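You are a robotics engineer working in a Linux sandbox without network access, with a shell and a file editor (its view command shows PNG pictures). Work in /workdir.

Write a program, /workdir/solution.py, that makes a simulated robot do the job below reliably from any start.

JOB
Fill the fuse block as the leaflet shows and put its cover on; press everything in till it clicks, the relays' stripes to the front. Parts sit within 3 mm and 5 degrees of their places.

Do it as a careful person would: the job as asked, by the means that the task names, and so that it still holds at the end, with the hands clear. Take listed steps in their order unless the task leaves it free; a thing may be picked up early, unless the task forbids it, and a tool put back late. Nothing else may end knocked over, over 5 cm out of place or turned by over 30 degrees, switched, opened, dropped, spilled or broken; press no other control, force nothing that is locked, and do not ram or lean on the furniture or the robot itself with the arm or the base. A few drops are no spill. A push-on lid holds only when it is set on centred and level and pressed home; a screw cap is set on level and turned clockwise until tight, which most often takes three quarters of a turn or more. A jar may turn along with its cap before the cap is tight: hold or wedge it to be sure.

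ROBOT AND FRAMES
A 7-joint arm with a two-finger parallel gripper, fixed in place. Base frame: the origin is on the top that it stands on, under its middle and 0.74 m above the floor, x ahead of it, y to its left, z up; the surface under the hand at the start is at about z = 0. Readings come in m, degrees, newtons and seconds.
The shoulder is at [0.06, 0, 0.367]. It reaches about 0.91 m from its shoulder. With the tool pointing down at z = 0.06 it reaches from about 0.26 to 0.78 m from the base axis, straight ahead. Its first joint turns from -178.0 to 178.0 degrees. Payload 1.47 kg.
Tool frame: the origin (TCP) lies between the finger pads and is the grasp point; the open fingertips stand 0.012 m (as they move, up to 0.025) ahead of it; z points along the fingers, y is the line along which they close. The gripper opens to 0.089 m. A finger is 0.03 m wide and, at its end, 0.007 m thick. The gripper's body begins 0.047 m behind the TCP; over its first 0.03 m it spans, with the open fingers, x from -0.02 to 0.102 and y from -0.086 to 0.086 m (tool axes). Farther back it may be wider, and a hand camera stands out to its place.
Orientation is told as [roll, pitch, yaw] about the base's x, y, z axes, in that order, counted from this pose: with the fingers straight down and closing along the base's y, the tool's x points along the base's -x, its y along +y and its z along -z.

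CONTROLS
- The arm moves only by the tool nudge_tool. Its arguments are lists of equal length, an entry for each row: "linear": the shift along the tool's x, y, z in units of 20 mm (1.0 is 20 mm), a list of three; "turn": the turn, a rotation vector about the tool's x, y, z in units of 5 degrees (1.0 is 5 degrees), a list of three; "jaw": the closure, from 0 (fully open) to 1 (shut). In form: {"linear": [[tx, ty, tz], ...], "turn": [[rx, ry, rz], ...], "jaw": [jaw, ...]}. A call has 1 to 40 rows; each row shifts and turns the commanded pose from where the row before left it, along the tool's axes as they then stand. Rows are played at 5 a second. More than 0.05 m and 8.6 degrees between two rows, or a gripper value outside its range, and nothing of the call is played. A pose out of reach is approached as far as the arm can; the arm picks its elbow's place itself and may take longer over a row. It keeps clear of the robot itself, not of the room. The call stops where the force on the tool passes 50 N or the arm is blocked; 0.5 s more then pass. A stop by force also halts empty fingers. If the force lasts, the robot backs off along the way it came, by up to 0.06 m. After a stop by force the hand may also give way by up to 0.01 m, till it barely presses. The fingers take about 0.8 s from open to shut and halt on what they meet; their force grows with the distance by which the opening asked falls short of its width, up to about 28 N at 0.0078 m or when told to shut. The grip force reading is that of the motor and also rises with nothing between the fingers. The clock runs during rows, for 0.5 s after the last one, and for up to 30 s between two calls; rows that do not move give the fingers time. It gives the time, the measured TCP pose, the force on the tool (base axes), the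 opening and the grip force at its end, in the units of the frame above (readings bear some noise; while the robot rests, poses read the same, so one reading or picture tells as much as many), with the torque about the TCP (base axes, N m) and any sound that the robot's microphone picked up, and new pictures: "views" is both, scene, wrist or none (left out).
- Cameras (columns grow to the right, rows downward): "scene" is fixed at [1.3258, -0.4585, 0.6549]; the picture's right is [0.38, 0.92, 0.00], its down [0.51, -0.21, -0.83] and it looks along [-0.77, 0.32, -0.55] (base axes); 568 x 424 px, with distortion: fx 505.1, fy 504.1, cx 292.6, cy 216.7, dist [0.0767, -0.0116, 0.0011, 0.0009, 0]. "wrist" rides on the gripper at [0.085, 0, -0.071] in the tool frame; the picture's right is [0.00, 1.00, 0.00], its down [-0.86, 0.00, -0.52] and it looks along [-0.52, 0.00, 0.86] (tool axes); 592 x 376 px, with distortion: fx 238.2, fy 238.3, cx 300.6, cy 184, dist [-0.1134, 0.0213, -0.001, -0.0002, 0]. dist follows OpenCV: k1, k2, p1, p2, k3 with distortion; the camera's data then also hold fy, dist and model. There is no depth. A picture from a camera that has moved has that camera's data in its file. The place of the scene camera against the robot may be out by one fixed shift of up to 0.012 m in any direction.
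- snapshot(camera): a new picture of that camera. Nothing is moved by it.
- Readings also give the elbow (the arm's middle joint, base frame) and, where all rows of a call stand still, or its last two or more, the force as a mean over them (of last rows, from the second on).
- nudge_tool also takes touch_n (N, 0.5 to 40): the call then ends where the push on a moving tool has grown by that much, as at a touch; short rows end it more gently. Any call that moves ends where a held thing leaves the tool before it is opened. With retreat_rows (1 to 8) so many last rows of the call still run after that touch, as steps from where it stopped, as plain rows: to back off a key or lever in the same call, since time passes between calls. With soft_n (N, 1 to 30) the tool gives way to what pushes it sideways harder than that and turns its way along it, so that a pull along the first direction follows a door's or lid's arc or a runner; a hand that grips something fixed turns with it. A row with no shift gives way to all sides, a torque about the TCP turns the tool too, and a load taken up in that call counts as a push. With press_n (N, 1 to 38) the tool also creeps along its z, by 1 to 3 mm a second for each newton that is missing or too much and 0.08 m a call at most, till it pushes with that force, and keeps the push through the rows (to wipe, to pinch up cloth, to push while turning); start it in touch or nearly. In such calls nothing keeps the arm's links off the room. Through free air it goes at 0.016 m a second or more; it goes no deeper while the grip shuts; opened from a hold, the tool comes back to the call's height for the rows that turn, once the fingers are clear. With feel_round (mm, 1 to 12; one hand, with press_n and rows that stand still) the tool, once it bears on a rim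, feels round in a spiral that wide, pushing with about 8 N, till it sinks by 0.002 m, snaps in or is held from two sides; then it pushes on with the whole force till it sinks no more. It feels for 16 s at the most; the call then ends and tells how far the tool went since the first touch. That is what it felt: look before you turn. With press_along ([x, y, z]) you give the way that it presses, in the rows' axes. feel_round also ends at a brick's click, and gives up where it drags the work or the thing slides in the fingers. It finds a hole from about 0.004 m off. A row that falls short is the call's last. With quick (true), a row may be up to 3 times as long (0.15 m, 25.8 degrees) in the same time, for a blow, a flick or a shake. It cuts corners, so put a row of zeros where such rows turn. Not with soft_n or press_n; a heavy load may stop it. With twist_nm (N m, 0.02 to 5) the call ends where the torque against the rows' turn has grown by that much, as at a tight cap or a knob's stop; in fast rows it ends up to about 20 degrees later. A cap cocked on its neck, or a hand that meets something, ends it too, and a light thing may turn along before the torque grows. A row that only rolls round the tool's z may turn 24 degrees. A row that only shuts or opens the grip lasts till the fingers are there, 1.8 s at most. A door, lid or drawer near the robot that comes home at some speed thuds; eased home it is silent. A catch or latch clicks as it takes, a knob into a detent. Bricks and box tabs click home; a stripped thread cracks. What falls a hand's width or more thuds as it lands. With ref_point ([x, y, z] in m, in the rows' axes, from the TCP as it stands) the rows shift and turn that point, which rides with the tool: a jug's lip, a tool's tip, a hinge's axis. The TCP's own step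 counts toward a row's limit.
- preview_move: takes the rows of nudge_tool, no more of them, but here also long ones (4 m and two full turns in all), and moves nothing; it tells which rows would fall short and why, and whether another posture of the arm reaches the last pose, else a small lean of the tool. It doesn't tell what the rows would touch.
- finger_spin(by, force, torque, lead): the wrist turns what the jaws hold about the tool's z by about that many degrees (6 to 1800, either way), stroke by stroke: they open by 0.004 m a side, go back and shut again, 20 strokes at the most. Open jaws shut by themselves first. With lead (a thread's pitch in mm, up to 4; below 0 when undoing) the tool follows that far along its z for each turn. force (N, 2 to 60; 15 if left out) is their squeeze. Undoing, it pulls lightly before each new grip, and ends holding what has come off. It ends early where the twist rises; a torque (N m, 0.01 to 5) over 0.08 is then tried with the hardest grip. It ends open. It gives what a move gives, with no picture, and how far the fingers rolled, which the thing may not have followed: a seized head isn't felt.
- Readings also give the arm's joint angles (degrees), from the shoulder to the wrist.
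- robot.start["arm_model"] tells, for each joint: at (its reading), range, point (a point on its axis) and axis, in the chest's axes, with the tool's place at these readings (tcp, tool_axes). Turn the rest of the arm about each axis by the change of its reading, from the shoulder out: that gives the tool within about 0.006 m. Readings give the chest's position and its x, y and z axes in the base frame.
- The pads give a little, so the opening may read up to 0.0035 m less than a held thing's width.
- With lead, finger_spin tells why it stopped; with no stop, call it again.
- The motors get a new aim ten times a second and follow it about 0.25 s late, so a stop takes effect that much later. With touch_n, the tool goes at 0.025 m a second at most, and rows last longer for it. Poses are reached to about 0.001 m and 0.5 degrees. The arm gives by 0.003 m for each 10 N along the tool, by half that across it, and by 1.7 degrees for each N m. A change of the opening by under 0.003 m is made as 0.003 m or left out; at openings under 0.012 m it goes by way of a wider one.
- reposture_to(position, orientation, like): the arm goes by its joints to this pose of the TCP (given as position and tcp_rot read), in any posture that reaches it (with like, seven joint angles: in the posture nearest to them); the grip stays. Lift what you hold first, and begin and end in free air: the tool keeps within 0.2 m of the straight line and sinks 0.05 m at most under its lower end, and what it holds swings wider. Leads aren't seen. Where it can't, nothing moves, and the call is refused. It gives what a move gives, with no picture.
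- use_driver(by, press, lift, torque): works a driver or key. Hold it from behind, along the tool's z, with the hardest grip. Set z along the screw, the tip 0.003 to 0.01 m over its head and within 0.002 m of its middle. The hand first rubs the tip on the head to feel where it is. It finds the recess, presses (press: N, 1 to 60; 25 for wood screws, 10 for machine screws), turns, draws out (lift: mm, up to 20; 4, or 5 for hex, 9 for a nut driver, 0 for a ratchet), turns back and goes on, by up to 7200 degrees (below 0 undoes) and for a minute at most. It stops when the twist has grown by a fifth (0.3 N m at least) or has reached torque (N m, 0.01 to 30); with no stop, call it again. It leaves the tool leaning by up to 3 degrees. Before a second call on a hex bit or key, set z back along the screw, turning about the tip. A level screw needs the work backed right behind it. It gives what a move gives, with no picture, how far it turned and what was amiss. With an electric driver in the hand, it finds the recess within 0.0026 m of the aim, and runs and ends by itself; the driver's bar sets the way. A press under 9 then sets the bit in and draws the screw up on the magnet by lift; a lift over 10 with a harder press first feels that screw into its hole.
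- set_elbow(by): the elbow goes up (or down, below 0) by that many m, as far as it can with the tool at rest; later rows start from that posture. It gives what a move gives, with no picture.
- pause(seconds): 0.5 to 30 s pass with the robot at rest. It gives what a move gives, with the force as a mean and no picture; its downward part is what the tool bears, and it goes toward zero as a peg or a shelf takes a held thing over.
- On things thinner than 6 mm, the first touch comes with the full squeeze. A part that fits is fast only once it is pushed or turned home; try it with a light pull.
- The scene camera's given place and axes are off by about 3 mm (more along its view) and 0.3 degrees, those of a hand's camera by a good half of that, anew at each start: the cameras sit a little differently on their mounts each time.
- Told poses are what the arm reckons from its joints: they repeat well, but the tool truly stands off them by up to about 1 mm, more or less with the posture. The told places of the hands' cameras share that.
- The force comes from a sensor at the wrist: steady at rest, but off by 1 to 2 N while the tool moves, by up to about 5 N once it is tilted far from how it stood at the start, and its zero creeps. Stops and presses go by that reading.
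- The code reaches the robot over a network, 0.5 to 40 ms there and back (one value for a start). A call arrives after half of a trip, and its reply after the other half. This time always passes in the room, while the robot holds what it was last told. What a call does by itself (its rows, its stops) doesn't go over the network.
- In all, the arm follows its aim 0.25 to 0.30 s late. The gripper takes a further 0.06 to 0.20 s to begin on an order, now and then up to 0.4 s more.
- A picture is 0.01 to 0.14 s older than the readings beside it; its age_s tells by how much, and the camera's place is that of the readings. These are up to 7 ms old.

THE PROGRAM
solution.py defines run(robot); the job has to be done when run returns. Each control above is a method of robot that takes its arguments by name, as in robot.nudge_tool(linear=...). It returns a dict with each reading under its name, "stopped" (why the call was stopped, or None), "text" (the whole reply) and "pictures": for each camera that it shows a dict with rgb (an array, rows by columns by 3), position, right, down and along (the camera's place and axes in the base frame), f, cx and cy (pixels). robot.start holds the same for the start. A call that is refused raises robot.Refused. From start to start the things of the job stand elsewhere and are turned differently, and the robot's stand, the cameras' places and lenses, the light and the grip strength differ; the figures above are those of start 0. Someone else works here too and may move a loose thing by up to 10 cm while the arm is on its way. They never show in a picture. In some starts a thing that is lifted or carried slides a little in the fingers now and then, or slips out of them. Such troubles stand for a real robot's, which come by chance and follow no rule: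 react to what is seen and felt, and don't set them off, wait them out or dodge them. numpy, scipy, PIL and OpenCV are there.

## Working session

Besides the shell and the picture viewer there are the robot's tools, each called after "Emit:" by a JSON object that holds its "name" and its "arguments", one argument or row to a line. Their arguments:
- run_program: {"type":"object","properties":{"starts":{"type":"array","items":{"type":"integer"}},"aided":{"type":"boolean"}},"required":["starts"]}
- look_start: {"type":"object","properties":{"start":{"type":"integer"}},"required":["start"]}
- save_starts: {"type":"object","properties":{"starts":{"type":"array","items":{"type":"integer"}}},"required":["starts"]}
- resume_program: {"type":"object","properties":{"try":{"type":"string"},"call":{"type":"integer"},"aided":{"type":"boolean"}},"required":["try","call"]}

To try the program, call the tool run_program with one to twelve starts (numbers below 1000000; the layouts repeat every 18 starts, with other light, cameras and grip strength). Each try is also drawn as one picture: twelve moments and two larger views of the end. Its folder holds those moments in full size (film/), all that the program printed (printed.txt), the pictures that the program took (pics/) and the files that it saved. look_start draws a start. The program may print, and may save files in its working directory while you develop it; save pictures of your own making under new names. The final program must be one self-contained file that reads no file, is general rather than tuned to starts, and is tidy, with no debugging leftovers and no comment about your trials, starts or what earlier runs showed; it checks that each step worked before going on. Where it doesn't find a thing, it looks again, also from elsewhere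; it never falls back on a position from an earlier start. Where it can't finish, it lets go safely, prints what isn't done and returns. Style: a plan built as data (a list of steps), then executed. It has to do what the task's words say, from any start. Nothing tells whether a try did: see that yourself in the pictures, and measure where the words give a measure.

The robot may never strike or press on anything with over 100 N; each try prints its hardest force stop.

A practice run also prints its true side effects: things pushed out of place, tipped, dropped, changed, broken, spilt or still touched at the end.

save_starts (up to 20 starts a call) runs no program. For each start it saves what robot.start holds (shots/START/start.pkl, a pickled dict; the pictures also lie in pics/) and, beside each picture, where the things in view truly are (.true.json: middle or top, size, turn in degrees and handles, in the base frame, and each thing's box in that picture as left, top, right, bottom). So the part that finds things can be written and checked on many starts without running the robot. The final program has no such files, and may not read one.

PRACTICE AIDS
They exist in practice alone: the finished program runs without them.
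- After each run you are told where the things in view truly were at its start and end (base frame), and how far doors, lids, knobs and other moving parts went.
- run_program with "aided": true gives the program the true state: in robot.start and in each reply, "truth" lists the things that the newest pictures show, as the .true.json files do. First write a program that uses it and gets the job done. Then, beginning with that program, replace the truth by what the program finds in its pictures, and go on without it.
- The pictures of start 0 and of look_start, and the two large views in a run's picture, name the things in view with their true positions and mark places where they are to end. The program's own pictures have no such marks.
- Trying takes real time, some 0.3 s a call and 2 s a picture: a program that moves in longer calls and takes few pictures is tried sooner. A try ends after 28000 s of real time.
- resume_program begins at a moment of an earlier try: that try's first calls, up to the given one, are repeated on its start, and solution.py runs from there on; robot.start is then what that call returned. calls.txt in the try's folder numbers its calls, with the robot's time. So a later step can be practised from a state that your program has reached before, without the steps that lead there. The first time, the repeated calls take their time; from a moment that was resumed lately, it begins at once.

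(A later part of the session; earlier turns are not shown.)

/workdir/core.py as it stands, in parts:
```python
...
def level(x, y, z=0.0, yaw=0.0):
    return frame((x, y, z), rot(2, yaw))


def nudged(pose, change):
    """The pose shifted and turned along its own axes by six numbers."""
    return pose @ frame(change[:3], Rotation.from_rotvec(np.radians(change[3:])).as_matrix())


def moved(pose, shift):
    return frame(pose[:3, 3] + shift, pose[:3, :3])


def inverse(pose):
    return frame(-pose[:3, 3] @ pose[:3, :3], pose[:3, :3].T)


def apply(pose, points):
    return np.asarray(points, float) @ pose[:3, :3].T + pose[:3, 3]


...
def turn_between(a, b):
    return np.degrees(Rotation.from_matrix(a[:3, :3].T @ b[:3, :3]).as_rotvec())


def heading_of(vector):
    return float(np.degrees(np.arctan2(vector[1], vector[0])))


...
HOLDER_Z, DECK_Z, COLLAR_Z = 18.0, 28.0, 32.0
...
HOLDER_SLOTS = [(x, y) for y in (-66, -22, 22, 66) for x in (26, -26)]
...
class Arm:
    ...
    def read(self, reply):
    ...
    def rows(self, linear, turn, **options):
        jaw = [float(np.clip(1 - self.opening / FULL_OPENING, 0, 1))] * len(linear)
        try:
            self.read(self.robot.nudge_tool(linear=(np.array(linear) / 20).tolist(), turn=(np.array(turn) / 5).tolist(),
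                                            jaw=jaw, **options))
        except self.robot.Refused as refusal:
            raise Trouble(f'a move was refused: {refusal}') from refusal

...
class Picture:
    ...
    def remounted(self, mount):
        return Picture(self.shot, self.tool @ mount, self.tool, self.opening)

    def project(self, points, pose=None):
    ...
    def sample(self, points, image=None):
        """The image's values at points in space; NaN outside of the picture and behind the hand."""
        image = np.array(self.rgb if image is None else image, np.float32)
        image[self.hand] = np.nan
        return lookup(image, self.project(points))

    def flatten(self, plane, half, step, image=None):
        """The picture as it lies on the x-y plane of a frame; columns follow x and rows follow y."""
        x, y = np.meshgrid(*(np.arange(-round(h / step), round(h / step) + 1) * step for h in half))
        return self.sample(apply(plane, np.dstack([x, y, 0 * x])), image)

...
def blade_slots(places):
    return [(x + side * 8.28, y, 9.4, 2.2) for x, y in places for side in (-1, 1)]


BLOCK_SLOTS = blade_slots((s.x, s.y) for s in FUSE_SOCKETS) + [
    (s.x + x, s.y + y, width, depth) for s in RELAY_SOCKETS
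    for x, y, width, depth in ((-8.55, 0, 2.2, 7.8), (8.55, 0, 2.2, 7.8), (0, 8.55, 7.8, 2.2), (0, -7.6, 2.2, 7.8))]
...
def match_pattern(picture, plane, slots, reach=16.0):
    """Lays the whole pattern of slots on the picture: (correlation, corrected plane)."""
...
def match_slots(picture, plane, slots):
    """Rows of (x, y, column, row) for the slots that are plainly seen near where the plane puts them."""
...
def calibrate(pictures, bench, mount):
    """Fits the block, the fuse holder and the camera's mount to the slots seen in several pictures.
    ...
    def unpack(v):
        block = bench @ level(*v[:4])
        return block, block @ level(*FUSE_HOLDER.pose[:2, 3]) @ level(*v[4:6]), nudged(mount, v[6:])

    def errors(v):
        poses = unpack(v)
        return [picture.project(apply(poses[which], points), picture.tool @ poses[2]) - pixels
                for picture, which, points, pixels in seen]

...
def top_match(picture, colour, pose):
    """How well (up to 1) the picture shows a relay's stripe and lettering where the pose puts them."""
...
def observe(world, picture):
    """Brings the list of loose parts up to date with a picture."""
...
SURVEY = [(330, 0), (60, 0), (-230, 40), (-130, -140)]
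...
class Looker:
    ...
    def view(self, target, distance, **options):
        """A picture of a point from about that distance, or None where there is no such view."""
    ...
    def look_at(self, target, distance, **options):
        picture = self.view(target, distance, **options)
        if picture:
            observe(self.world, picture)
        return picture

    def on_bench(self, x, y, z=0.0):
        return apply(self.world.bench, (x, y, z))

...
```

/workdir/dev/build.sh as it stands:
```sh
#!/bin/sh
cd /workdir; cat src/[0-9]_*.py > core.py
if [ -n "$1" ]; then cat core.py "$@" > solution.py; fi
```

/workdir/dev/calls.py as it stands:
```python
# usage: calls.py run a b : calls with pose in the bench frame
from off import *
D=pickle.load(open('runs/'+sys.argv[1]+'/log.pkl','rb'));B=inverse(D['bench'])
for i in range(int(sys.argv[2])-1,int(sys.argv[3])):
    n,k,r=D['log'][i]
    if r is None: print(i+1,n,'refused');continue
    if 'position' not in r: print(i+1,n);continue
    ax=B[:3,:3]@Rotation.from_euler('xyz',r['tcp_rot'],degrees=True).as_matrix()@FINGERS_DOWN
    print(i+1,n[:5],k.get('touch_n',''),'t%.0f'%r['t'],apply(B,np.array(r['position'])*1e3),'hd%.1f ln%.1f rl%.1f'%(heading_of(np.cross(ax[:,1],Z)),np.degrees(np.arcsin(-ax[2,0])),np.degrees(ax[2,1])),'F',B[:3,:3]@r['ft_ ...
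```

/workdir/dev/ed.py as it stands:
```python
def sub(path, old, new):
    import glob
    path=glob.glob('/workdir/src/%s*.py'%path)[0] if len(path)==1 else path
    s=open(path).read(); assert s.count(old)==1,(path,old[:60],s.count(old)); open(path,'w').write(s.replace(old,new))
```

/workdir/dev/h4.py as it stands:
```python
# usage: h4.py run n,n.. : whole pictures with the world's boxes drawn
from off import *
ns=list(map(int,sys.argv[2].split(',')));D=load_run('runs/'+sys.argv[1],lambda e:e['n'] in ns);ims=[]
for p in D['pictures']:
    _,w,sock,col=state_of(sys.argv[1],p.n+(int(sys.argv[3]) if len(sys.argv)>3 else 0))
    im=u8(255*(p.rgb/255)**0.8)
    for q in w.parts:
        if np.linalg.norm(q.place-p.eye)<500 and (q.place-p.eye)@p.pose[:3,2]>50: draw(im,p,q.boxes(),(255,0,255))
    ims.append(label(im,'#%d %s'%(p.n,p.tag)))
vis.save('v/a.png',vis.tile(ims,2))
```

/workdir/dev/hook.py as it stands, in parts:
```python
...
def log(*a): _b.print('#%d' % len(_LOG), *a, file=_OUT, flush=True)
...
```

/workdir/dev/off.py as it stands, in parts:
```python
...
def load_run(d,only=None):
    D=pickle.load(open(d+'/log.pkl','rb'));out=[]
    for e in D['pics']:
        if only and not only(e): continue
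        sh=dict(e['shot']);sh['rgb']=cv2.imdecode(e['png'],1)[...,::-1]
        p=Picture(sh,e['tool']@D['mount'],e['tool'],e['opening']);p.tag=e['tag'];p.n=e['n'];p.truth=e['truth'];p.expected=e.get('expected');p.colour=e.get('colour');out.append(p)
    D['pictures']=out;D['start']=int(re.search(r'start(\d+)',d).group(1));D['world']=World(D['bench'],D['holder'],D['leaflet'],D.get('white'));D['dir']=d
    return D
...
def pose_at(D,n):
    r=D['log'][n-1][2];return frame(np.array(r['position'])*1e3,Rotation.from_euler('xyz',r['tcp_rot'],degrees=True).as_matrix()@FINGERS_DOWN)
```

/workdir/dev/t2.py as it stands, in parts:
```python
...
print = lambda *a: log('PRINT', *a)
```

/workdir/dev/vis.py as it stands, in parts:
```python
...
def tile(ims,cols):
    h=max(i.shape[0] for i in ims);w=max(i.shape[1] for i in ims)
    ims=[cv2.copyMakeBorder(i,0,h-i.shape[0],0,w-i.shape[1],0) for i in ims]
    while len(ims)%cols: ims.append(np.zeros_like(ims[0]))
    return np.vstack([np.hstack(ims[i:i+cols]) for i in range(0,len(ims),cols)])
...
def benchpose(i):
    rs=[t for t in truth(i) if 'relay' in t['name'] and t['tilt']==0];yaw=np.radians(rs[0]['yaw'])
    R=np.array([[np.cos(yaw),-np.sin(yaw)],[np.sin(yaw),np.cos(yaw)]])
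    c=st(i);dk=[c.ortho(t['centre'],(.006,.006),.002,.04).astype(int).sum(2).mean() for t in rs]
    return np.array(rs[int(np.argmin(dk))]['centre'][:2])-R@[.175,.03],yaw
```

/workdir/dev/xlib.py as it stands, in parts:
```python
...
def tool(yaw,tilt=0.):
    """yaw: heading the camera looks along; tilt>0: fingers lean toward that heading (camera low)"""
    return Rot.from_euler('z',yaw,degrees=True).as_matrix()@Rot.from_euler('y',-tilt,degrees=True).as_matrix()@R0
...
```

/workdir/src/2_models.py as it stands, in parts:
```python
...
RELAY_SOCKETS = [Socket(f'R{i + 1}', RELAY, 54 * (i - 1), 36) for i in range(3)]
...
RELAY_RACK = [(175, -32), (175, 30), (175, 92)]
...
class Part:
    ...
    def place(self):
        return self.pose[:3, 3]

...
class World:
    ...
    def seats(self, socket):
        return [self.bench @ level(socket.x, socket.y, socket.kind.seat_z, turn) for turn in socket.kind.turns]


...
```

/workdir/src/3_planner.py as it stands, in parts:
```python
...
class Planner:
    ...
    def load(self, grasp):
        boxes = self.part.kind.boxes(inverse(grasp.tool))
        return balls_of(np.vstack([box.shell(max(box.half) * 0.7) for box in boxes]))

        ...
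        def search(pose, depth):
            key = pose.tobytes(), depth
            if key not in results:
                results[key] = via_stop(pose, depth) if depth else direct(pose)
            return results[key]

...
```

View /workdir/v/a.png

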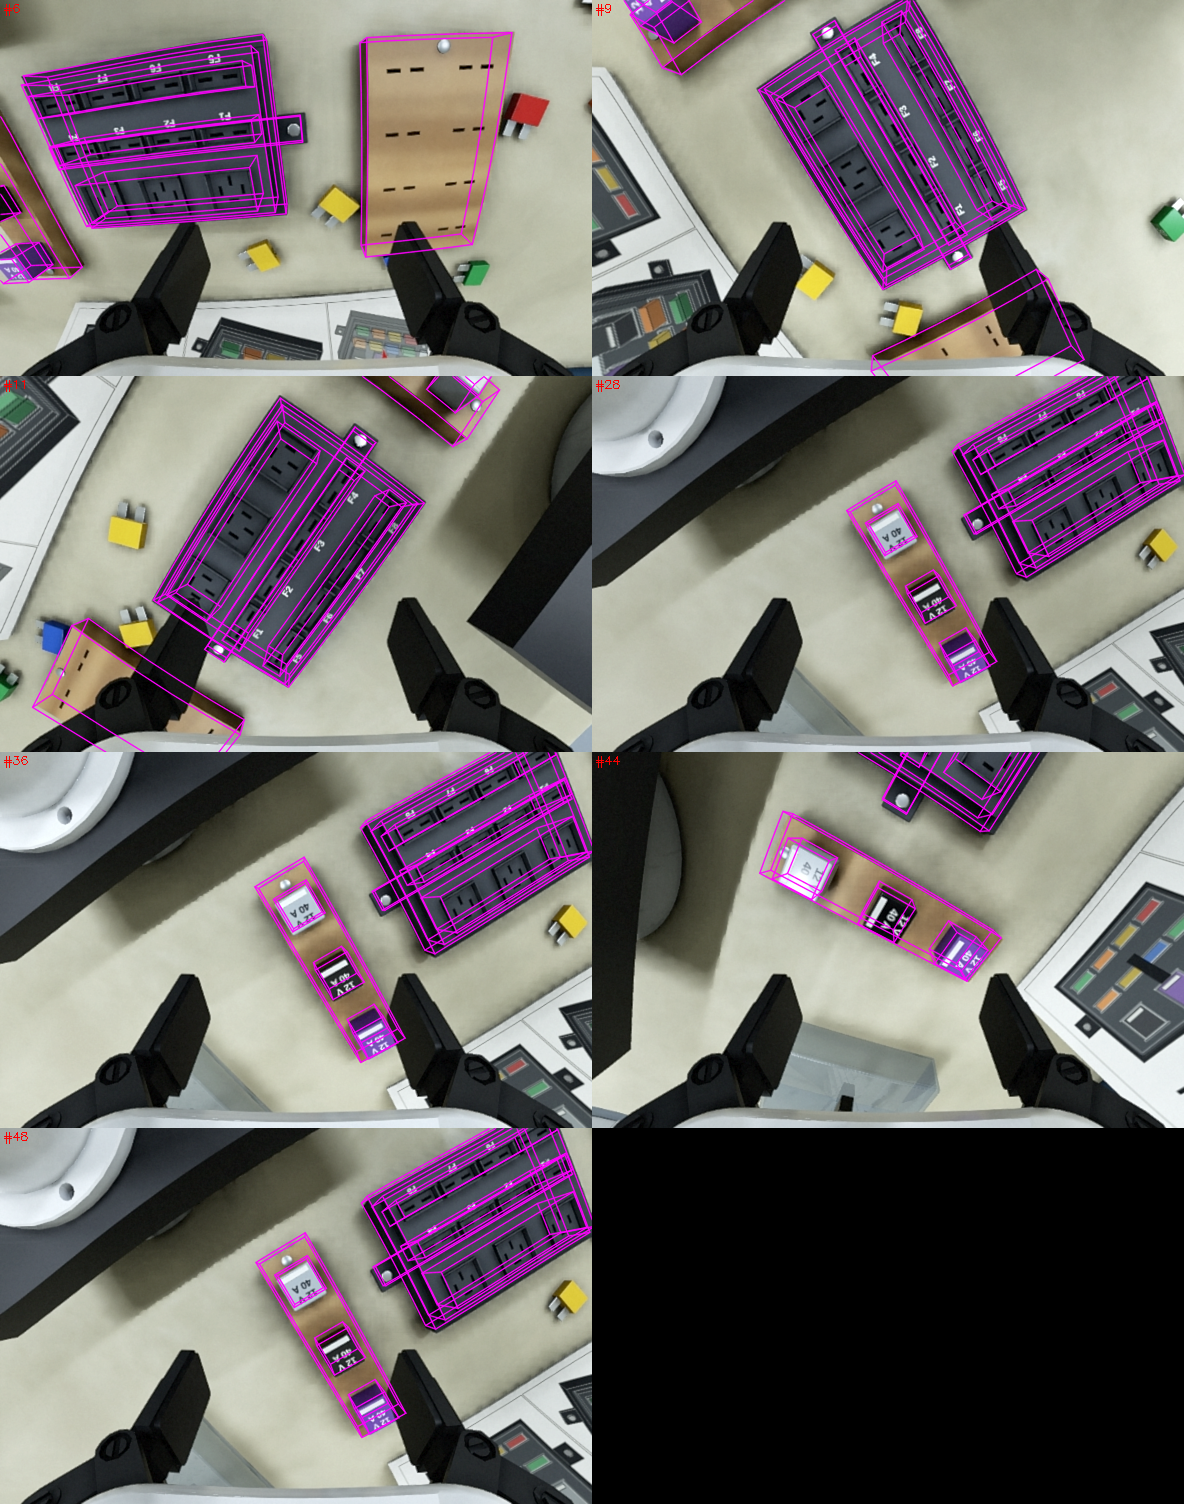

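```bash
cd /workdir; cat > dev/c2.py <<'E'
from off import *
import core
for r in sys.argv[1:]:
    D=load_run('runs/'+r,lambda e:e['n']<13);ps=D['pictures'];told=D['pics'][0]['told']
    c,y=vis.benchpose(D['start']%18);true=level(c[0]*1e3,c[1]*1e3,0,np.degrees(y))
    print(r,'true',true[:2,3],heading_of(true[:,0]))
    for p in ps[:4]:
        e=D['log'][p.n-1];prev=D['log'][p.n-2]
        q=p.remounted(told)
        s=''
        for pose,z,slots in ((true,DECK_Z,BLOCK_SLOTS),(true@level(-210,30),HOLDER_Z,blade_slots(HOLDER_SLOTS))):
            if np.isfinite(q.sample(pose[None,:3,3]+Z*z)).all():
                sc,pl=match_pattern(q,moved(pose,Z*z),slots);d=inverse(pose)@pl;rows=match_slots(q,pl,slots)
                s+=' | %.2f %s %.1f n%d'%(sc,d[:2,3],heading_of(d[:,0]),len(rows))
        print(' ',p.n,prev[0][:5],'hd%.0f'%heading_of(-p.tool[:3,0]),'eye',apply(inverse(true),p.eye),'cam-told',np.array(p.shot['position'])*1e3-(p.tool@told)[:3,3],'turn',turn_between(pose_at(D,p.n-1),p.tool).round(2).tolist(),'age',p.shot.get('age_s'),s)
E
python dev/c2.py 018_start35 018_start30 018_start28 018_start34 018_start27
```

```text
018_start35 true [250. 250.] -90.0
  3 repos hd-30 eye [-43.5 -16.8 337. ] cam-told [0.2 0.3 0.3] turn [-0.1, 0.07, -0.05] age 0.043  | 0.72 [ 1.8 -1.2] 0.5 n28 | 0.90 [-0.3 -2.4] 0.5 n16
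  6 repos hd-5 eye [-112.2  -29.1  190.8] cam-told [ 0.4 -0.1  0.1] turn [-0.01, -0.07, -0.05] age 0.031  | 0.46 [ 3.1 -1.3] 0.5 n12 | 0.74 [-0.8 -2.5] 0.5 n8
  9 repos hd60 eye [ -2.    3.5 194.9] cam-told [ 0.3 -0.4  0.2] turn [0.09, -0.02, -0.05] age 0.046  | 0.45 [ 2.  -0.2] 0.5 n26
  11 repos hd125 eye [ 19.8  -0.7 195. ] cam-told [ 0.4 -1.   0.3] turn [0.21, -0.01, 0.0] age 0.042  | 0.45 [-1.4  2.1] 0.5 n24
018_start30 true [ 250. -450.] -90.0
  3 repos hd-0 eye [-47.  -21.3 339.2] cam-told [-0.1 -0.2  0.3] turn [0.03, -0.04, -0.02] age 0.026  | 0.67 [-0.3  1.1] 0.5 n26 | 0.90 [-0.4  1.1] 0.0 n13
  6 repos hd-0 eye [-110.   -36.3  192.3] cam-told [-0.1 -0.3  0.2] turn [0.01, 0.06, -0.01] age 0.032  | 0.51 [-1.5  0.6] 0.0 n13 | 0.86 [-1.2  0.5] 0.0 n8
  8 repos hd65 eye [  0.3   3.1 197.7] cam-told [0.6 0.4 0.7] turn [-0.02, -0.1, -0.08] age 0.022  | 0.56 [-1.6  0.7] 0.0 n27
  10 repos hd-180 eye [ 18.2   5.  198.6] cam-told [0.5 1.3 0.4] turn [0.16, -0.1, 0.04] age 0.027  | 0.49 [ 0.6 -0.3] 0.0 n27 | 0.86 [ 1.4 -0.1] -0.5 n0
018_start28 true [424.5  71. ] -135.0
  3 repos hd-30 eye [-32.9 -30.1 343.6] cam-told [-0.6 -0.2 -0.1] turn [-0.06, 0.02, 0.07] age 0.039  | 0.65 [ 1.3 -4.6] -0.0 n28
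  6 repos hd-30 eye [-96.5 -35.3 196.9] cam-told [-0.2 -0.4 -0. ] turn [0.04, 0.05, 0.04] age 0.046  | 0.36 [-1.6 -3.6] 0.5 n9 | 0.47 [ 4.9 -5.2] -0.0 n4
  8 repos hd85 eye [ -1.7  -5.  201.5] cam-told [-0.   0.8 -0.1] turn [0.01, -0.1, -0.03] age 0.032  | 0.39 [ 3.8 -0.5] -0.0 n21
  10 repos hd125 eye [ 19.5  -6.8 202.3] cam-told [-0.6  1.2 -0.3] turn [0.05, -0.11, 0.07] age 0.045  | 0.38 [3.9 1.1] -0.0 n21 | 0.56 [10.7 -0.3] -0.0 n0
018_start34 true [ 550. -100.] 0.0
  3 repos hd150 eye [-48.6 -21.5 342. ] cam-told [-0.4  1.4  0. ] turn [-0.09, -0.11, -0.04] age 0.112  | 0.69 [-0.3 -2.2] 0.0 n28 | 0.95 [ 1.4 -2.6] 0.0 n16
  5 repos hd151 eye [-76.3 -12.7 193.8] cam-told [-0.6  1.4  0.1] turn [-0.04, -0.14, -0.03] age 0.115  | 0.77 [ 0.7 -2.2] 0.0 n5
  7 repos hd-120 eye [ -5.3  -2.9 199.7] cam-told [-1.6  0.5  0.2] turn [0.01, -0.12, -0.05] age 0.125  | 0.48 [2.2 0.2] -0.5 n28 | 0.75 [5.6 0.5] 0.0 n0
  9 repos hd-54 eye [ 15.2  -3.9 200. ] cam-told [-0.8 -0.1 -0.1] turn [0.08, -0.01, -0.04] age 0.123  | 0.49 [1.1 1.4] -0.5 n28
018_start27 true [450.  50.] 0.0
  3 repos hd-120 eye [-37.7 -16.  342. ] cam-told [ 0.3  0.2 -0. ] turn [0.01, -0.16, 0.07] age 0.095  | 0.66 [0.4 0.3] 0.0 n28 | 0.83 [ 2.2 -0.1] 0.0 n14
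  5 repos hd-95 eye [-110.1   11.1  200.5] cam-told [0.7 0.5 0. ] turn [0.1, -0.13, 0.06] age 0.103  | 0.39 [-1.3  0.3] 0.0 n15 | 0.83 [ 1.9 -0.1] 0.0 n11
  7 repos hd-55 eye [  1.    0.3 200.6] cam-told [0.3 0.2 0.1] turn [0.07, -0.12, 0.09] age 0.104  | 0.49 [0.5 0.5] 0.0 n28
  10 repos hd34 eye [ 20.4   2.6 200.4] cam-told [ 0.3 -0.5  0.1] turn [-0.05, -0.01, 0.09] age 0.093  | 0.48 [ 0.4 -0. ] 0.0 n27
```

```bash
cd /workdir; cat > dev/c3.py <<'E'
# collects slot matches from all runs' pictures
from off import *
from multiprocessing import Pool
def one(d):
    D=load_run(d,lambda e:e['tag']!='close');told=D['pics'][0]['told']
    c,y=vis.benchpose(D['start']%18);true=level(c[0]*1e3,c[1]*1e3,0,np.degrees(y));out=[]
    for k,p in enumerate(D['pictures'][:14]):
        q=p.remounted(told)
        if np.linalg.norm(q.eye-true[:3,3])>480: continue
        for which,(pose,z,slots) in enumerate(((true,DECK_Z,BLOCK_SLOTS),(true@level(-210,30),HOLDER_Z,blade_slots(HOLDER_SLOTS)))):
            if np.isfinite(q.sample(pose[None,:3,3]+Z*z)).all():
                sc,pl=match_pattern(q,moved(pose,Z*z),slots);rows=match_slots(q,pl,slots) if sc>.25 else []
                if len(rows)>3: out.append(dict(k=k,n=p.n,which=which,points=np.column_stack([rows[:,:2],np.full(len(rows),z)]),pixels=rows[:,2:],tool=q.tool,pose=pose_at(D,p.n-1),shot={a:b for a,b in q.shot.items() if a!='rgb'}))
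    return dict(d=d,true=true,told=told,seen=out,bench=D['bench'],mount=D['mount'])
if __name__=='__main__':
    ds=sorted(glob.glob('runs/01[678]_*'))
    with Pool(2) as pl: R=pl.map(one,ds)
    pickle.dump(R,open('dev/cal.pkl','wb'))
    for r in R: print(r['d'],[(s['k'],s['which'],len(s['pixels'])) for s in r['seen']])
E
time python dev/c3.py | cut -c1-200 | head -8
```

```text
runs/016_start1 [(0, 0, 28), (0, 1, 12), (1, 0, 16), (1, 1, 7), (2, 0, 28), (3, 0, 26), (4, 0, 12), (7, 0, 28), (8, 1, 16), (9, 0, 15), (9, 1, 9)]
runs/016_start11 [(0, 0, 28), (0, 1, 16), (1, 0, 17), (1, 1, 8), (2, 0, 28), (3, 0, 27), (4, 0, 12), (7, 0, 28), (8, 1, 16), (9, 0, 19), (9, 1, 13), (10, 0, 7)]
runs/016_start13 [(0, 0, 22), (0, 1, 14), (1, 1, 10), (2, 0, 28), (3, 0, 27), (4, 0, 12), (7, 0, 26), (8, 0, 14), (8, 1, 16), (9, 1, 13), (10, 0, 7)]
runs/016_start17 [(0, 0, 28), (0, 1, 16), (1, 0, 12), (1, 1, 8), (2, 0, 28), (3, 0, 25), (4, 0, 14), (7, 0, 28), (8, 1, 16), (9, 0, 21), (10, 0, 7)]
runs/016_start2 [(0, 0, 26), (0, 1, 13), (1, 1, 10), (2, 0, 28), (3, 0, 28), (4, 0, 15), (7, 0, 24), (8, 0, 15), (8, 1, 16), (9, 1, 11)]
runs/016_start8 [(0, 0, 28), (0, 1, 16), (1, 0, 15), (1, 1, 12), (2, 0, 28), (3, 0, 26), (4, 0, 12), (7, 0, 28), (8, 1, 16), (9, 0, 21), (9, 1, 13), (10, 0, 5)]
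runs/017_start18 [(0, 0, 27), (0, 1, 16), (1, 0, 17), (1, 1, 7), (2, 0, 25), (3, 0, 25), (4, 0, 12), (7, 0, 28), (8, 0, 11), (8, 1, 16), (9, 0, 22)]
runs/017_start19 [(0, 0, 28), (1, 0, 16), (1, 1, 7), (2, 0, 28), (3, 0, 26), (4, 0, 12), (7, 0, 28), (8, 1, 16), (9, 0, 17), (9, 1, 9)]
real	0m52.853s
user	1m41.376s
sys	0m3.271s
```

```bash
cd /workdir; cat > dev/c4.py <<'E'
from off import *
R=pickle.load(open('dev/cal.pkl','rb'))
class P(Picture):
    def __init__(s,shot):
        s.focal=np.array([shot['f'],shot.get('fy',shot['f'])]);s.centre=np.array([shot['cx'],shot['cy']]);s.lens=np.array(shot['dist'])
def fit(r,maxk,bd,md,nd,px=0.6,fd=1e-6):
    seen=[s for s in r['seen'] if s['k']<=maxk];ks=sorted({s['k'] for s in seen});p=P(seen[0]['shot']);f0=p.focal.copy()
    doubt=np.r_[bd,2,2,md,fd,np.tile(nd,len(ks))]
    def un(v):
        b=r['true']@level(*v[:4]);return b,b@level(-210,30)@level(*v[4:6]),nudged(r['told'],v[6:12])
    def err(v):
        v=v*doubt;po=un(v);n=v[13:].reshape(-1,6);p.focal=f0*(1+v[12])
        return np.concatenate([(p.project(apply(po[s['which']],s['points']),nudged(s['tool'],n[ks.index(s['k'])])@po[2])-s['pixels']).ravel() for s in seen])
    f=least_squares(lambda v:np.r_[err(v),0.5*v],np.zeros(len(doubt)),loss='soft_l1',f_scale=px)
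    v=f.x*doubt;return v,np.sqrt(np.mean(err(f.x)**2))
if __name__=='__main__':
    np.set_printoptions(precision=2)
    M=[];N=[]
    for r in R:
        v,rms=fit(r,20,[1e-3]*4,[3,3,3,.5,.5,.5],[.6,.6,.6,.1,.1,.1],fd=0.01)
        n=v[13:].reshape(-1,6);M.append(v[4:13]);N.append(n)
        print(r['d'][5:],v[4:6],v[6:9],v[9:12],'f%.4f'%v[12],'rms %.2f'%rms)
    print(np.mean(M,0),np.std(M,0),np.vstack(N).std(0))
E
time python dev/c4.py
```

```text
016_start1 [ 0.1  -0.06] [0.64 0.82 0.11] [-0.08  0.02  0.2 ] f0.0022 rms 0.23
016_start11 [0.09 0.07] [0.53 0.54 1.4 ] [ 0.13 -0.13 -0.07] f0.0006 rms 0.11
016_start13 [0.25 0.07] [ 0.11 -0.7   0.74] [-0.14  0.11 -0.18] f0.0012 rms 0.24
016_start17 [-0.04  0.01] [-0.5  -0.74  2.28] [ 0.12 -0.15  0.06] f0.0008 rms 0.14
016_start2 [ 0.2  -0.15] [0.14 1.56 0.44] [0.12 0.   0.09] f-0.0011 rms 0.26
016_start8 [-0.03 -0.01] [ 0.14 -0.75  0.36] [-0.03  0.18  0.02] f-0.0002 rms 0.14
017_start18 [0.2  0.01] [ 1.96  1.24 -3.13] [-0.11  0.15 -0.04] f-0.0001 rms 0.18
017_start19 [ 0.17 -0.09] [1.3  0.93 1.04] [ 0.05 -0.02 -0.02] f0.0001 rms 0.10
017_start21 [0.11 0.09] [-0.07  2.77 -0.02] [-0.16 -0.14  0.01] f-0.0002 rms 0.27
017_start22 [ 0.16 -0.02] [-0.02  1.2   0.74] [-0.08  0.14 -0.07] f-0.0004 rms 0.22
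017_start24 [ 0.24 -0.16] [-0.94 -1.44 -1.55] [-0.16  0.07  0.18] f-0.0007 rms 0.16
017_start32 [0.18 0.06] [0.93 1.15 1.32] [0.3  0.09 0.01] f0.0021 rms 0.26
018_start20 [ 0.32 -0.04] [ 0.98  1.64 -0.47] [-0.05  0.23  0.04] f0.0012 rms 0.12
018_start23 [ 0.09 -0.02] [ 1.95  0.17 -3.12] [ 0.05 -0.07  0.09] f0.0013 rms 0.11
018_start25 [ 0.08 -0.08] [-0.93  1.54  0.41] [-0.35  0.19  0.09] f0.0008 rms 0.17
018_start26 [0.15 0.02] [ 0.53 -0.92 -0.45] [-0.    0.    0.14] f-0.0015 rms 0.11
018_start27 [0.11 0.01] [ 0.03  0.58 -2.16] [-0.   -0.   -0.06] f-0.0012 rms 0.14
018_start28 [ 0.32 -0.36] [-0.6   3.21 -2.7 ] [0.01 0.24 0.25] f-0.0052 rms 0.12
018_start29 [0.09 0.07] [-2.    2.57 -2.26] [-0.05 -0.02 -0.02] f-0.0000 rms 0.14
018_start30 [0.12 0.04] [-0.43 -0.21 -0.27] [ 0.13 -0.02  0.02] f0.0004 rms 0.21
018_start33 [ 0.06 -0.12] [ 0.54  0.85 -2.21] [-0.13  0.14  0.  ] f-0.0006 rms 0.09
018_start34 [-0.1  -0.09] [-1.48  0.66 -2.1 ] [-0.25 -0.04 -0.24] f0.0003 rms 0.10
018_start35 [-0.    0.09] [2.01 1.49 3.72] [ 0.2  -0.11  0.49] f-0.0016 rms 0.14
018_start39 [0.23 0.06] [-0.83  1.73  0.89] [-0.06  0.04 -0.21] f0.0013 rms 0.28
[ 0.13 -0.03  0.17  0.83 -0.29 -0.02  0.04  0.03 -0.  ] [0.1  0.1  1.03 1.17 1.74 0.14 0.11 0.15 0.  ] [0.42 0.48 0.21 0.03 0.03 0.03]
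real	0m9.047s
user	0m17.789s
sys	0m0.044s
```

```bash
cd /workdir; cat > dev/c5.py <<'E'
from c4 import *
np.set_printoptions(precision=2)
old=np.array([np.r_[(inverse(r['true'])@r['bench'])[:3,3],heading_of((inverse(r['true'])@r['bench'])[:,0])] for r in R])
print('old rms',np.sqrt((old**2).mean(0)),'max',np.abs(old).max(0))
for maxk in (3,20):
  for md,nd in (([1.5]*3+[.15]*3,[.5,.5,.3,.05,.05,.05]),([1.5]*3+[.15]*3,[.7,.7,.5,.1,.1,.1]),([1.5]*3+[.1]*3,[1,1,.5,.05,.05,.05]),([1.5]*3+[.15]*3,[.3,.3,.2,.03,.03,.03])):
    V=np.array([fit(r,maxk,[50,50,.25,20],md,nd)[0][:4] for r in R])
    print(maxk,md[3],nd,'rms',np.sqrt((V**2).mean(0)),'max',np.abs(V).max(0))
E
time python dev/c5.py
```

```text
old rms [0.62 0.5  0.13 0.31] max [1.91 1.09 0.47 0.72]
3 0.15 [0.5, 0.5, 0.3, 0.05, 0.05, 0.05] rms [0.59 0.49 0.03 0.16] max [1.9  1.49 0.05 0.52]
3 0.15 [0.7, 0.7, 0.5, 0.1, 0.1, 0.1] rms [0.59 0.49 0.03 0.16] max [1.9  1.51 0.05 0.52]
3 0.1 [1, 1, 0.5, 0.05, 0.05, 0.05] rms [0.61 0.51 0.03 0.16] max [1.91 1.61 0.05 0.52]
3 0.15 [0.3, 0.3, 0.2, 0.03, 0.03, 0.03] rms [0.58 0.49 0.03 0.17] max [1.89 1.42 0.07 0.51]
20 0.15 [0.5, 0.5, 0.3, 0.05, 0.05, 0.05] rms [0.59 0.53 0.04 0.08] max [1.74 1.73 0.08 0.17]
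20 0.15 [0.7, 0.7, 0.5, 0.1, 0.1, 0.1] rms [0.6  0.53 0.03 0.08] max [1.73 1.71 0.06 0.19]
20 0.1 [1, 1, 0.5, 0.05, 0.05, 0.05] rms [0.6  0.55 0.03 0.11] max [1.65 1.77 0.06 0.3 ]
20 0.15 [0.3, 0.3, 0.2, 0.03, 0.03, 0.03] rms [0.59 0.52 0.07 0.07] max [1.74 1.7  0.15 0.17]
real	1m3.274s
user	2m3.028s
sys	0m0.070s
```

```bash
cd /workdir; grep -H "thud\|left the tool\|slipped" runs/01[3-8]*/out.txt | grep -v PRINT | cut -c1-150; python dev/calls.py 018_start33 141 160 40; python dev/h4.py 018_start33 $(python - <<'E'
import pickle
D=pickle.load(open('runs/018_start33/log.pkl','rb'));print(','.join(str(e['n']) for e in D['pics'] if 147<e['n']<160 or e['n'] in (522,521)))
E
)
```

```text
runs/014_start5/out.txt:#249 swing off 63.0 the held thing left the tool; the commanded pose is now the measured one [-48.9  22.8  -1.3 129.    1.   2
runs/014_start5/out.txt:#249 TROUBLE the arm was stopped: the held thing left the tool; the commanded pose is now the measured one
runs/014_start5/out.txt:#443 TROUBLE the green fuse slipped out of the fingers
runs/015_start5/out.txt:#826 swing off 164.6 the held thing left the tool; the commanded pose is now the measured one [-48.1  16.7  -2.1 128.8   1.1  
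runs/016_start2/out.txt:#107 swing off 26.639248817077174 the held thing left the tool; the commanded pose is now the measured one [-34.7  38.9   0.1 
runs/016_start2/out.txt:#144 swing off 0.46045371443139516 the held thing left the tool; the commanded pose is now the measured one [ -2.3  32.6 -21.9
runs/017_start18/out.txt:#609 swing off 2.1646206493614386 the held thing left the tool; the commanded pose is now the measured one [ -13.5   62.8   2
runs/018_start33/out.txt:#147 swing off 44.774798310379836 the held thing left the tool; the commanded pose is now the measured one [-108.5   17.4   -
141 repos  t231 [-28.9 137.5 232.4] hd101.4 ln0.0 rl0.1 F [-0.1  0.3  0.2] w41.4  
142 repos  t232 [-28.6 137.6 101.9] hd100.9 ln-0.0 rl0.1 F [0.  0.1 0.3] w41.4  
143 nudge 6 t237 [-28.7 137.6  26.1] hd100.9 ln-0.0 rl0.0 F [0.  0.3 0.5] w41.4  
144 snapshot
145 nudge  t239 [-28.7 137.6  26.2] hd101.0 ln-0.0 rl0.0 F [-0.1  0.1  0.4] w29.2  
146 nudge  t241 [-29.4 137.8 102. ] hd101.0 ln-0.0 rl0.0 F [-0.1  0.1  0.1] w29.2  
147 repos  t242 [-35.2  20.7 102.4] hd85.4 ln-0.6 rl0.3 F [ -2.8 -11.5  -0.6] w0.0 the held thing left the tool; the comman 
148 nudge  t244 [-33.2  25.6 144.5] hd86.2 ln-0.2 rl-0.0 F [-0.3  0.3  0.2] w0.0  
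149 repos  t245 [-37.4  31.8 167.2] hd134.9 ln-8.2 rl-0.1 F [-0.1  0.2  0.1] w0.0  
150 nudge  t247 [-37.3  31.8 167.3] hd134.9 ln-8.2 rl-0.1 F [-0.2  0.4  0.1] w88.8  
151 snapshot
152 repos  t249 [-34.8  36.4 187.8] hd135.0 ln-23.0 rl-0.2 F [-0.2  0.4  0.1] w88.8  
153 snapshot
154 repos  t252 [ -53.9 -165.5   95.1] hd44.7 ln-22.9 rl-0.1 F [-0.4  0.2  0. ] w88.8  
155 snapshot
156 nudge  t253 [ -53.5 -164.8   95.4] hd44.9 ln-22.9 rl-0.1 F [-0.3  0.1  0.2] w41.4  
157 repos  t255 [ -53.6 -164.3  225.4] hd45.1 ln-22.9 rl-0.5 F [-0.7  0.1  0.3] w41.4  
158 repos  t258 [-110.2 -178.4  194.3] hd137.9 ln23.8 rl-7.8 F [-0.1  0.1  0.2] w41.4  
159 repos  t261 [ -97.4 -213.4  234.1] hd-116.3 ln-54.9 rl0.0 F [ 0.1  0.4 -0.1] w41.4  
160 repos  t262 [ -97.2 -213.4  104.2] hd-116.3 ln-54.9 rl-0.1 F [0.1 0.2 0. ] w41.4  
```

View /workdir/v/a.png

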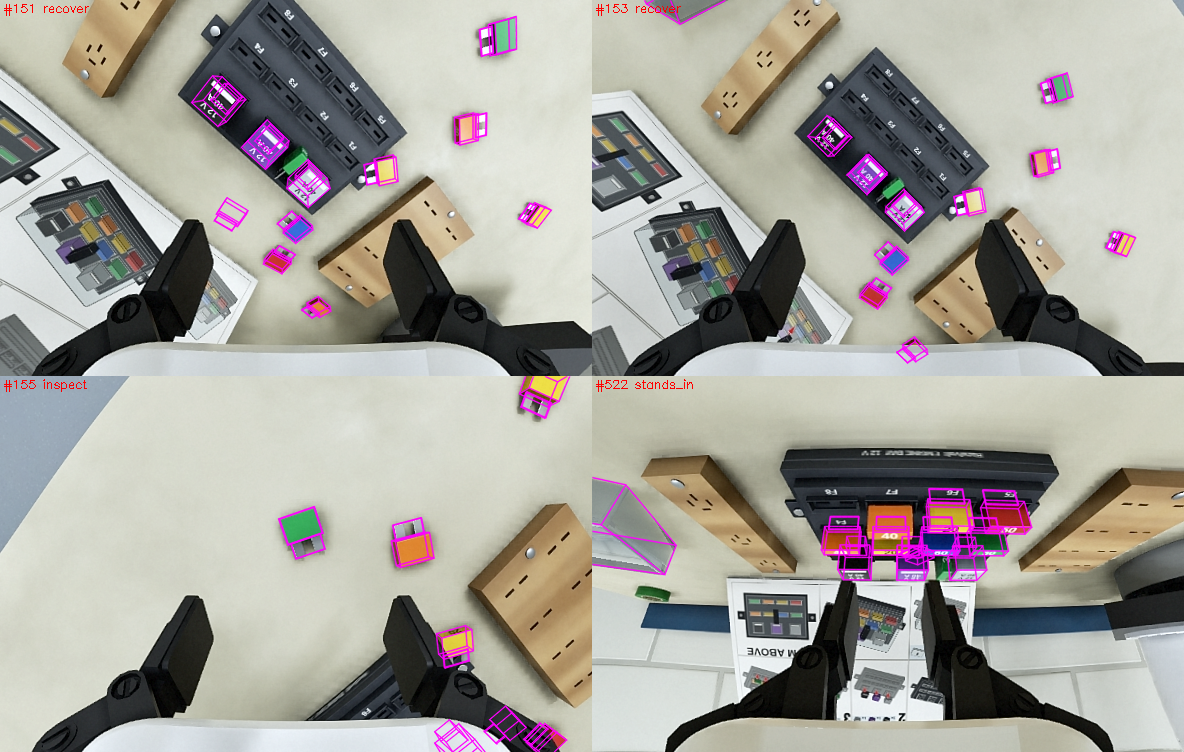

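```bash
cd /workdir/dev; cat > e10.py <<'E'
from ed import sub
# --- calibration with a small pose error for each picture
sub('5','''    Returns their poses and the number of block slots that agree with them.
''','''    Each picture may have been taken a little off its told place. Returns the three poses and the number of
    block slots that agree with them.
''')
sub('5','''    for picture, (which, (pose, z, slots)) in itertools.product(pictures, enumerate(patterns)):
''','''    for (number, picture), (which, (pose, z, slots)) in itertools.product(enumerate(pictures), enumerate(patterns)):
''')
sub('5','''seen.append((picture, which,''','''seen.append((number, which,''')
sub('5','''nudged(mount, v[6:])''','''nudged(mount, v[6:12])''')
sub('5','''        poses = unpack(v)
        return [picture.project(apply(poses[which], points), picture.tool @ poses[2]) - pixels
                for picture, which, points, pixels in seen]

    doubt = np.array([50, 50, 0.25, 20, 2, 2, 1, 1, 1, 0.1, 0.1, 0.1])
    fit = least_squares(lambda v: np.concatenate([e.ravel() for e in errors(v)] + [0.5 * v / doubt]), np.zeros(12),
                        loss='soft_l1', f_scale=0.6)
''','''        poses, slack = unpack(v), v[12:].reshape(-1, 3)
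        cameras = [moved(picture.tool, shift) @ poses[2] for picture, shift in zip(pictures, slack)]
        return [pictures[number].project(apply(poses[which], points), cameras[number]) - pixels
                for number, which, points, pixels in seen]

    doubt = np.r_[50, 50, 0.25, 20, 1, 1, [1.5] * 3, [0.15] * 3, [0.5, 0.5, 0.3] * len(pictures)]
    fit = least_squares(lambda v: np.concatenate([e.ravel() for e in errors(v)] + [0.5 * v / doubt]), 0 * doubt,
                        x_scale=doubt, loss='soft_l1', f_scale=0.6)
''')
sub('7','''                bench, holder, mount, agreeing = calibrate(self.pictures, bench, self.arm.told_mount)
                if agreeing >= 40:
                    self.world.bench, self.world.holder, self.arm.mount = bench, holder, mount
                    self.pictures = [picture.remounted(mount) for picture in self.pictures]
                    return True
        return False
''','''                if self.adjust():
                    return True
        return False

    def adjust(self):
        """Fits the block and the camera's mount to all pictures so far, and tells whether they agree."""
        bench, holder, mount, agreeing = calibrate(self.pictures, self.world.bench, self.arm.told_mount)
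        if agreeing >= 40:
            self.world.bench, self.world.holder, self.arm.mount = bench, holder, mount
            self.pictures = [picture.remounted(mount) for picture in self.pictures]
        return agreeing >= 40
''')
sub('7','''            if len(self.pictures) >= 4:
                if self.adjust():
                    return True
''','''            if len(self.pictures) >= 4 and self.adjust():
                return True
''')
sub('7','''        for picture in self.pictures:
            observe(self.world, picture)
        for x, y in SURVEY:
            self.look_at(self.on_bench(x, y), 340)
''','''        self.pictures += filter(None, [self.view(self.on_bench(x, y), 340) for x, y in SURVEY])
        self.adjust()
        for picture in self.pictures:
            observe(self.world, picture)
''')
sub('6','''half + 1.5, step, picture.rgb[..., 1])''','''half + 2.5, step, picture.rgb[..., 1])''')
E
python e10.py; cd ..; dev/build.sh; cat > dev/c6.py <<'E'
from off import *
from multiprocessing import Pool
def one(d):
    L=open(d+'/out.txt').read();n=int(re.search(r'#(\d+) survey',L).group(1));nl=int(re.search(r'#(\d+) read_leaf',L).group(1))
    D=load_run(d,lambda e:e['n']<=n);told=D['pics'][0]['told'];ps=[p for p in D['pictures'] if p.n!=nl]
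    c,y=vis.benchpose(D['start']%18);true=level(c[0]*1e3,c[1]*1e3,0,np.degrees(y));t=time.time()
    b,h,m,a=calibrate([p.remounted(told) for p in ps[:4]],D['bench']@level(3,-2,0,1),told);e0=inverse(true)@b
    b,h,m,a=calibrate([p.remounted(m) for p in ps],b,told);e=inverse(true)@b;t=time.time()-t
    tm=[]
    for p in ps:
        p=p.remounted(m)
        for (x,y),col in zip(RELAY_RACK,('grey','black','purple')):
            pose=b@level(x,y,30.5);v=top_match(p,col,pose)
            if col=='grey' and v: tm.append('%.2f/%.2f'%(v,max(top_match(p,col,pose@level(0,0,0,k)) for k in (90,180,270))))
    return '%s %s %.2f -> %s %.2f a%d %.0fs %s'%(d[5:],e0[:3,3],heading_of(e0[:,0]),e[:3,3],heading_of(e[:,0]),a,t,' '.join(tm))
if __name__=='__main__':
    with Pool(2) as pl: print('\n'.join(pl.map(one,sorted(glob.glob('runs/018_*')))))
E
python dev/c6.py
```

```text
018_start20 [ 0.   0.3 -0. ] 0.03 -> [ 0.4  0.3 -0. ] 0.04 a159 5s 0.34/0.47
018_start23 [-0.1 -0.7 -0.3] 0.05 -> [-0.  -0.4 -0.3] -0.08 a177 5s -0.04/0.37 0.30/0.44 0.67/0.50 -0.05/0.44
018_start25 [-1.   0.4  0.1] 0.03 -> [-1.1  0.2  0.1] 0.11 a162 6s 0.80/0.23 0.84/0.21
018_start26 [-0.4  0.   0.1] 0.10 -> [-0.5 -0.   0.1] -0.04 a159 5s 0.78/0.39 0.85/0.28 0.81/0.17
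018_start27 [ 0.4 -0.  -0.1] -0.04 -> [ 0.4 -0.  -0.2] -0.02 a163 5s 0.25/0.70 0.04/0.50 0.42/0.58 0.35/0.47
018_start28 [ 1.9 -1.4 -0.2] 0.24 -> [ 1.8 -1.7 -0.3] 0.14 a173 4s 0.85/0.34 0.76/0.31 0.78/0.28 0.85/0.25
018_start29 [-0.2  0.1 -0.1] -0.03 -> [-0.2  0.1 -0.1] 0.01 a160 5s 0.79/0.33 0.70/0.25 0.84/0.22 0.80/0.18
018_start30 [-0.3  0.3 -0.1] 0.11 -> [-0.2  0.2 -0.2] 0.06 a149 4s 0.31/0.79 0.19/0.55 0.46/0.49 -0.16/0.36
018_start33 [-0.  -0.7 -0.1] -0.00 -> [-0.  -0.7 -0.1] 0.01 a171 5s 0.24/0.69 0.15/0.52 0.28/0.42
018_start34 [0.1 0.  0.1] -0.23 -> [-0.4 -0.3  0.1] -0.08 a158 4s 0.81/0.32 0.83/0.20 0.91/0.55
018_start35 [-0.2  0.1  0.5] 0.54 -> [-0.3  0.1  0.6] 0.17 a165 4s 0.85/0.24 0.81/0.15
018_start39 [-0.2 -0.7  0.1] -0.23 -> [-0.2 -0.7  0.1] -0.15 a139 4s 0.79/0.22 0.80/0.16 0.89/0.51
```

```bash
cd /workdir; cat > dev/c7.py <<'E'
from off import *
from multiprocessing import Pool
def one(d):
    D=load_run(d,lambda e:e['tag'] in('inspect','stands_in'));w=D['world'];out=[]
    L=open(d+'/out.txt').read();done={k:int(n) for n,k in re.findall(r'#(\d+) fit (R\d) DONE',L)}
    nb=[int(n) for n in re.findall(r'#(\d+) fit F8',L)]
    for p in D['pictures']:
        for s,col in zip(RELAY_SOCKETS,('grey','purple','black')):
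            if p.n>done.get(s.name,1e9) and p.n<(nb or [1e9])[0]:
                pose=w.seats(s)[0];sight=p.eye-pose[:3,3]
                if np.linalg.norm(sight)>330 or sight[2]<.6*np.linalg.norm(sight): continue
                f=p.flatten(pose@level(0,0,12.5),(12,12),.5)
                if np.isnan(f).any(): continue
                f=f/w.white;m=np.median(f.reshape(-1,3),0);g=f[...,1]
                out.append((col,np.median(g)/np.percentile(g,95),1-m.min()/m.max(),top_match(p,col,pose),max(top_match(p,c,pose@level(0,0,0,k)) for k in (0,90,180,270) for c in ('grey','black') if c!=col and(c,col)!=('black','purple'))))
    return out
if __name__=='__main__':
    np.set_printoptions(precision=2)
    with Pool(2) as pl: R=sum(pl.map(one,sorted(glob.glob('runs/01[78]_*'))),[])
    for c in ('grey','purple','black'):
        A=np.array([r[1:] for r in R if r[0]==c]);print(c,len(A));print(np.percentile(A,[0,2,10,50,90,98,100],axis=0).T)
E
python dev/c7.py
```

```text
grey 93
[[0.66 0.69 0.73 0.79 0.83 0.9  0.93]
 [0.04 0.04 0.06 0.08 0.1  0.12 0.14]
 [0.   0.   0.04 0.8  0.85 0.88 0.91]
 [0.   0.   0.3  0.39 0.43 0.45 0.48]]
purple 73
[[ 0.26  0.27  0.3   0.36  0.82  0.95  0.98]
 [ 0.02  0.09  0.17  0.52  0.6   0.61  0.64]
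 [ 0.    0.    0.    0.86  0.91  0.93  0.95]
 [-0.04  0.    0.    0.22  0.26  0.29  0.34]]
black 47
[[0.05 0.06 0.14 0.31 0.53 0.95 0.98]
 [0.01 0.01 0.01 0.06 0.12 0.17 0.19]
 [0.   0.   0.36 0.83 0.9  0.93 0.94]
 [0.   0.   0.04 0.27 0.37 0.42 0.47]]
```

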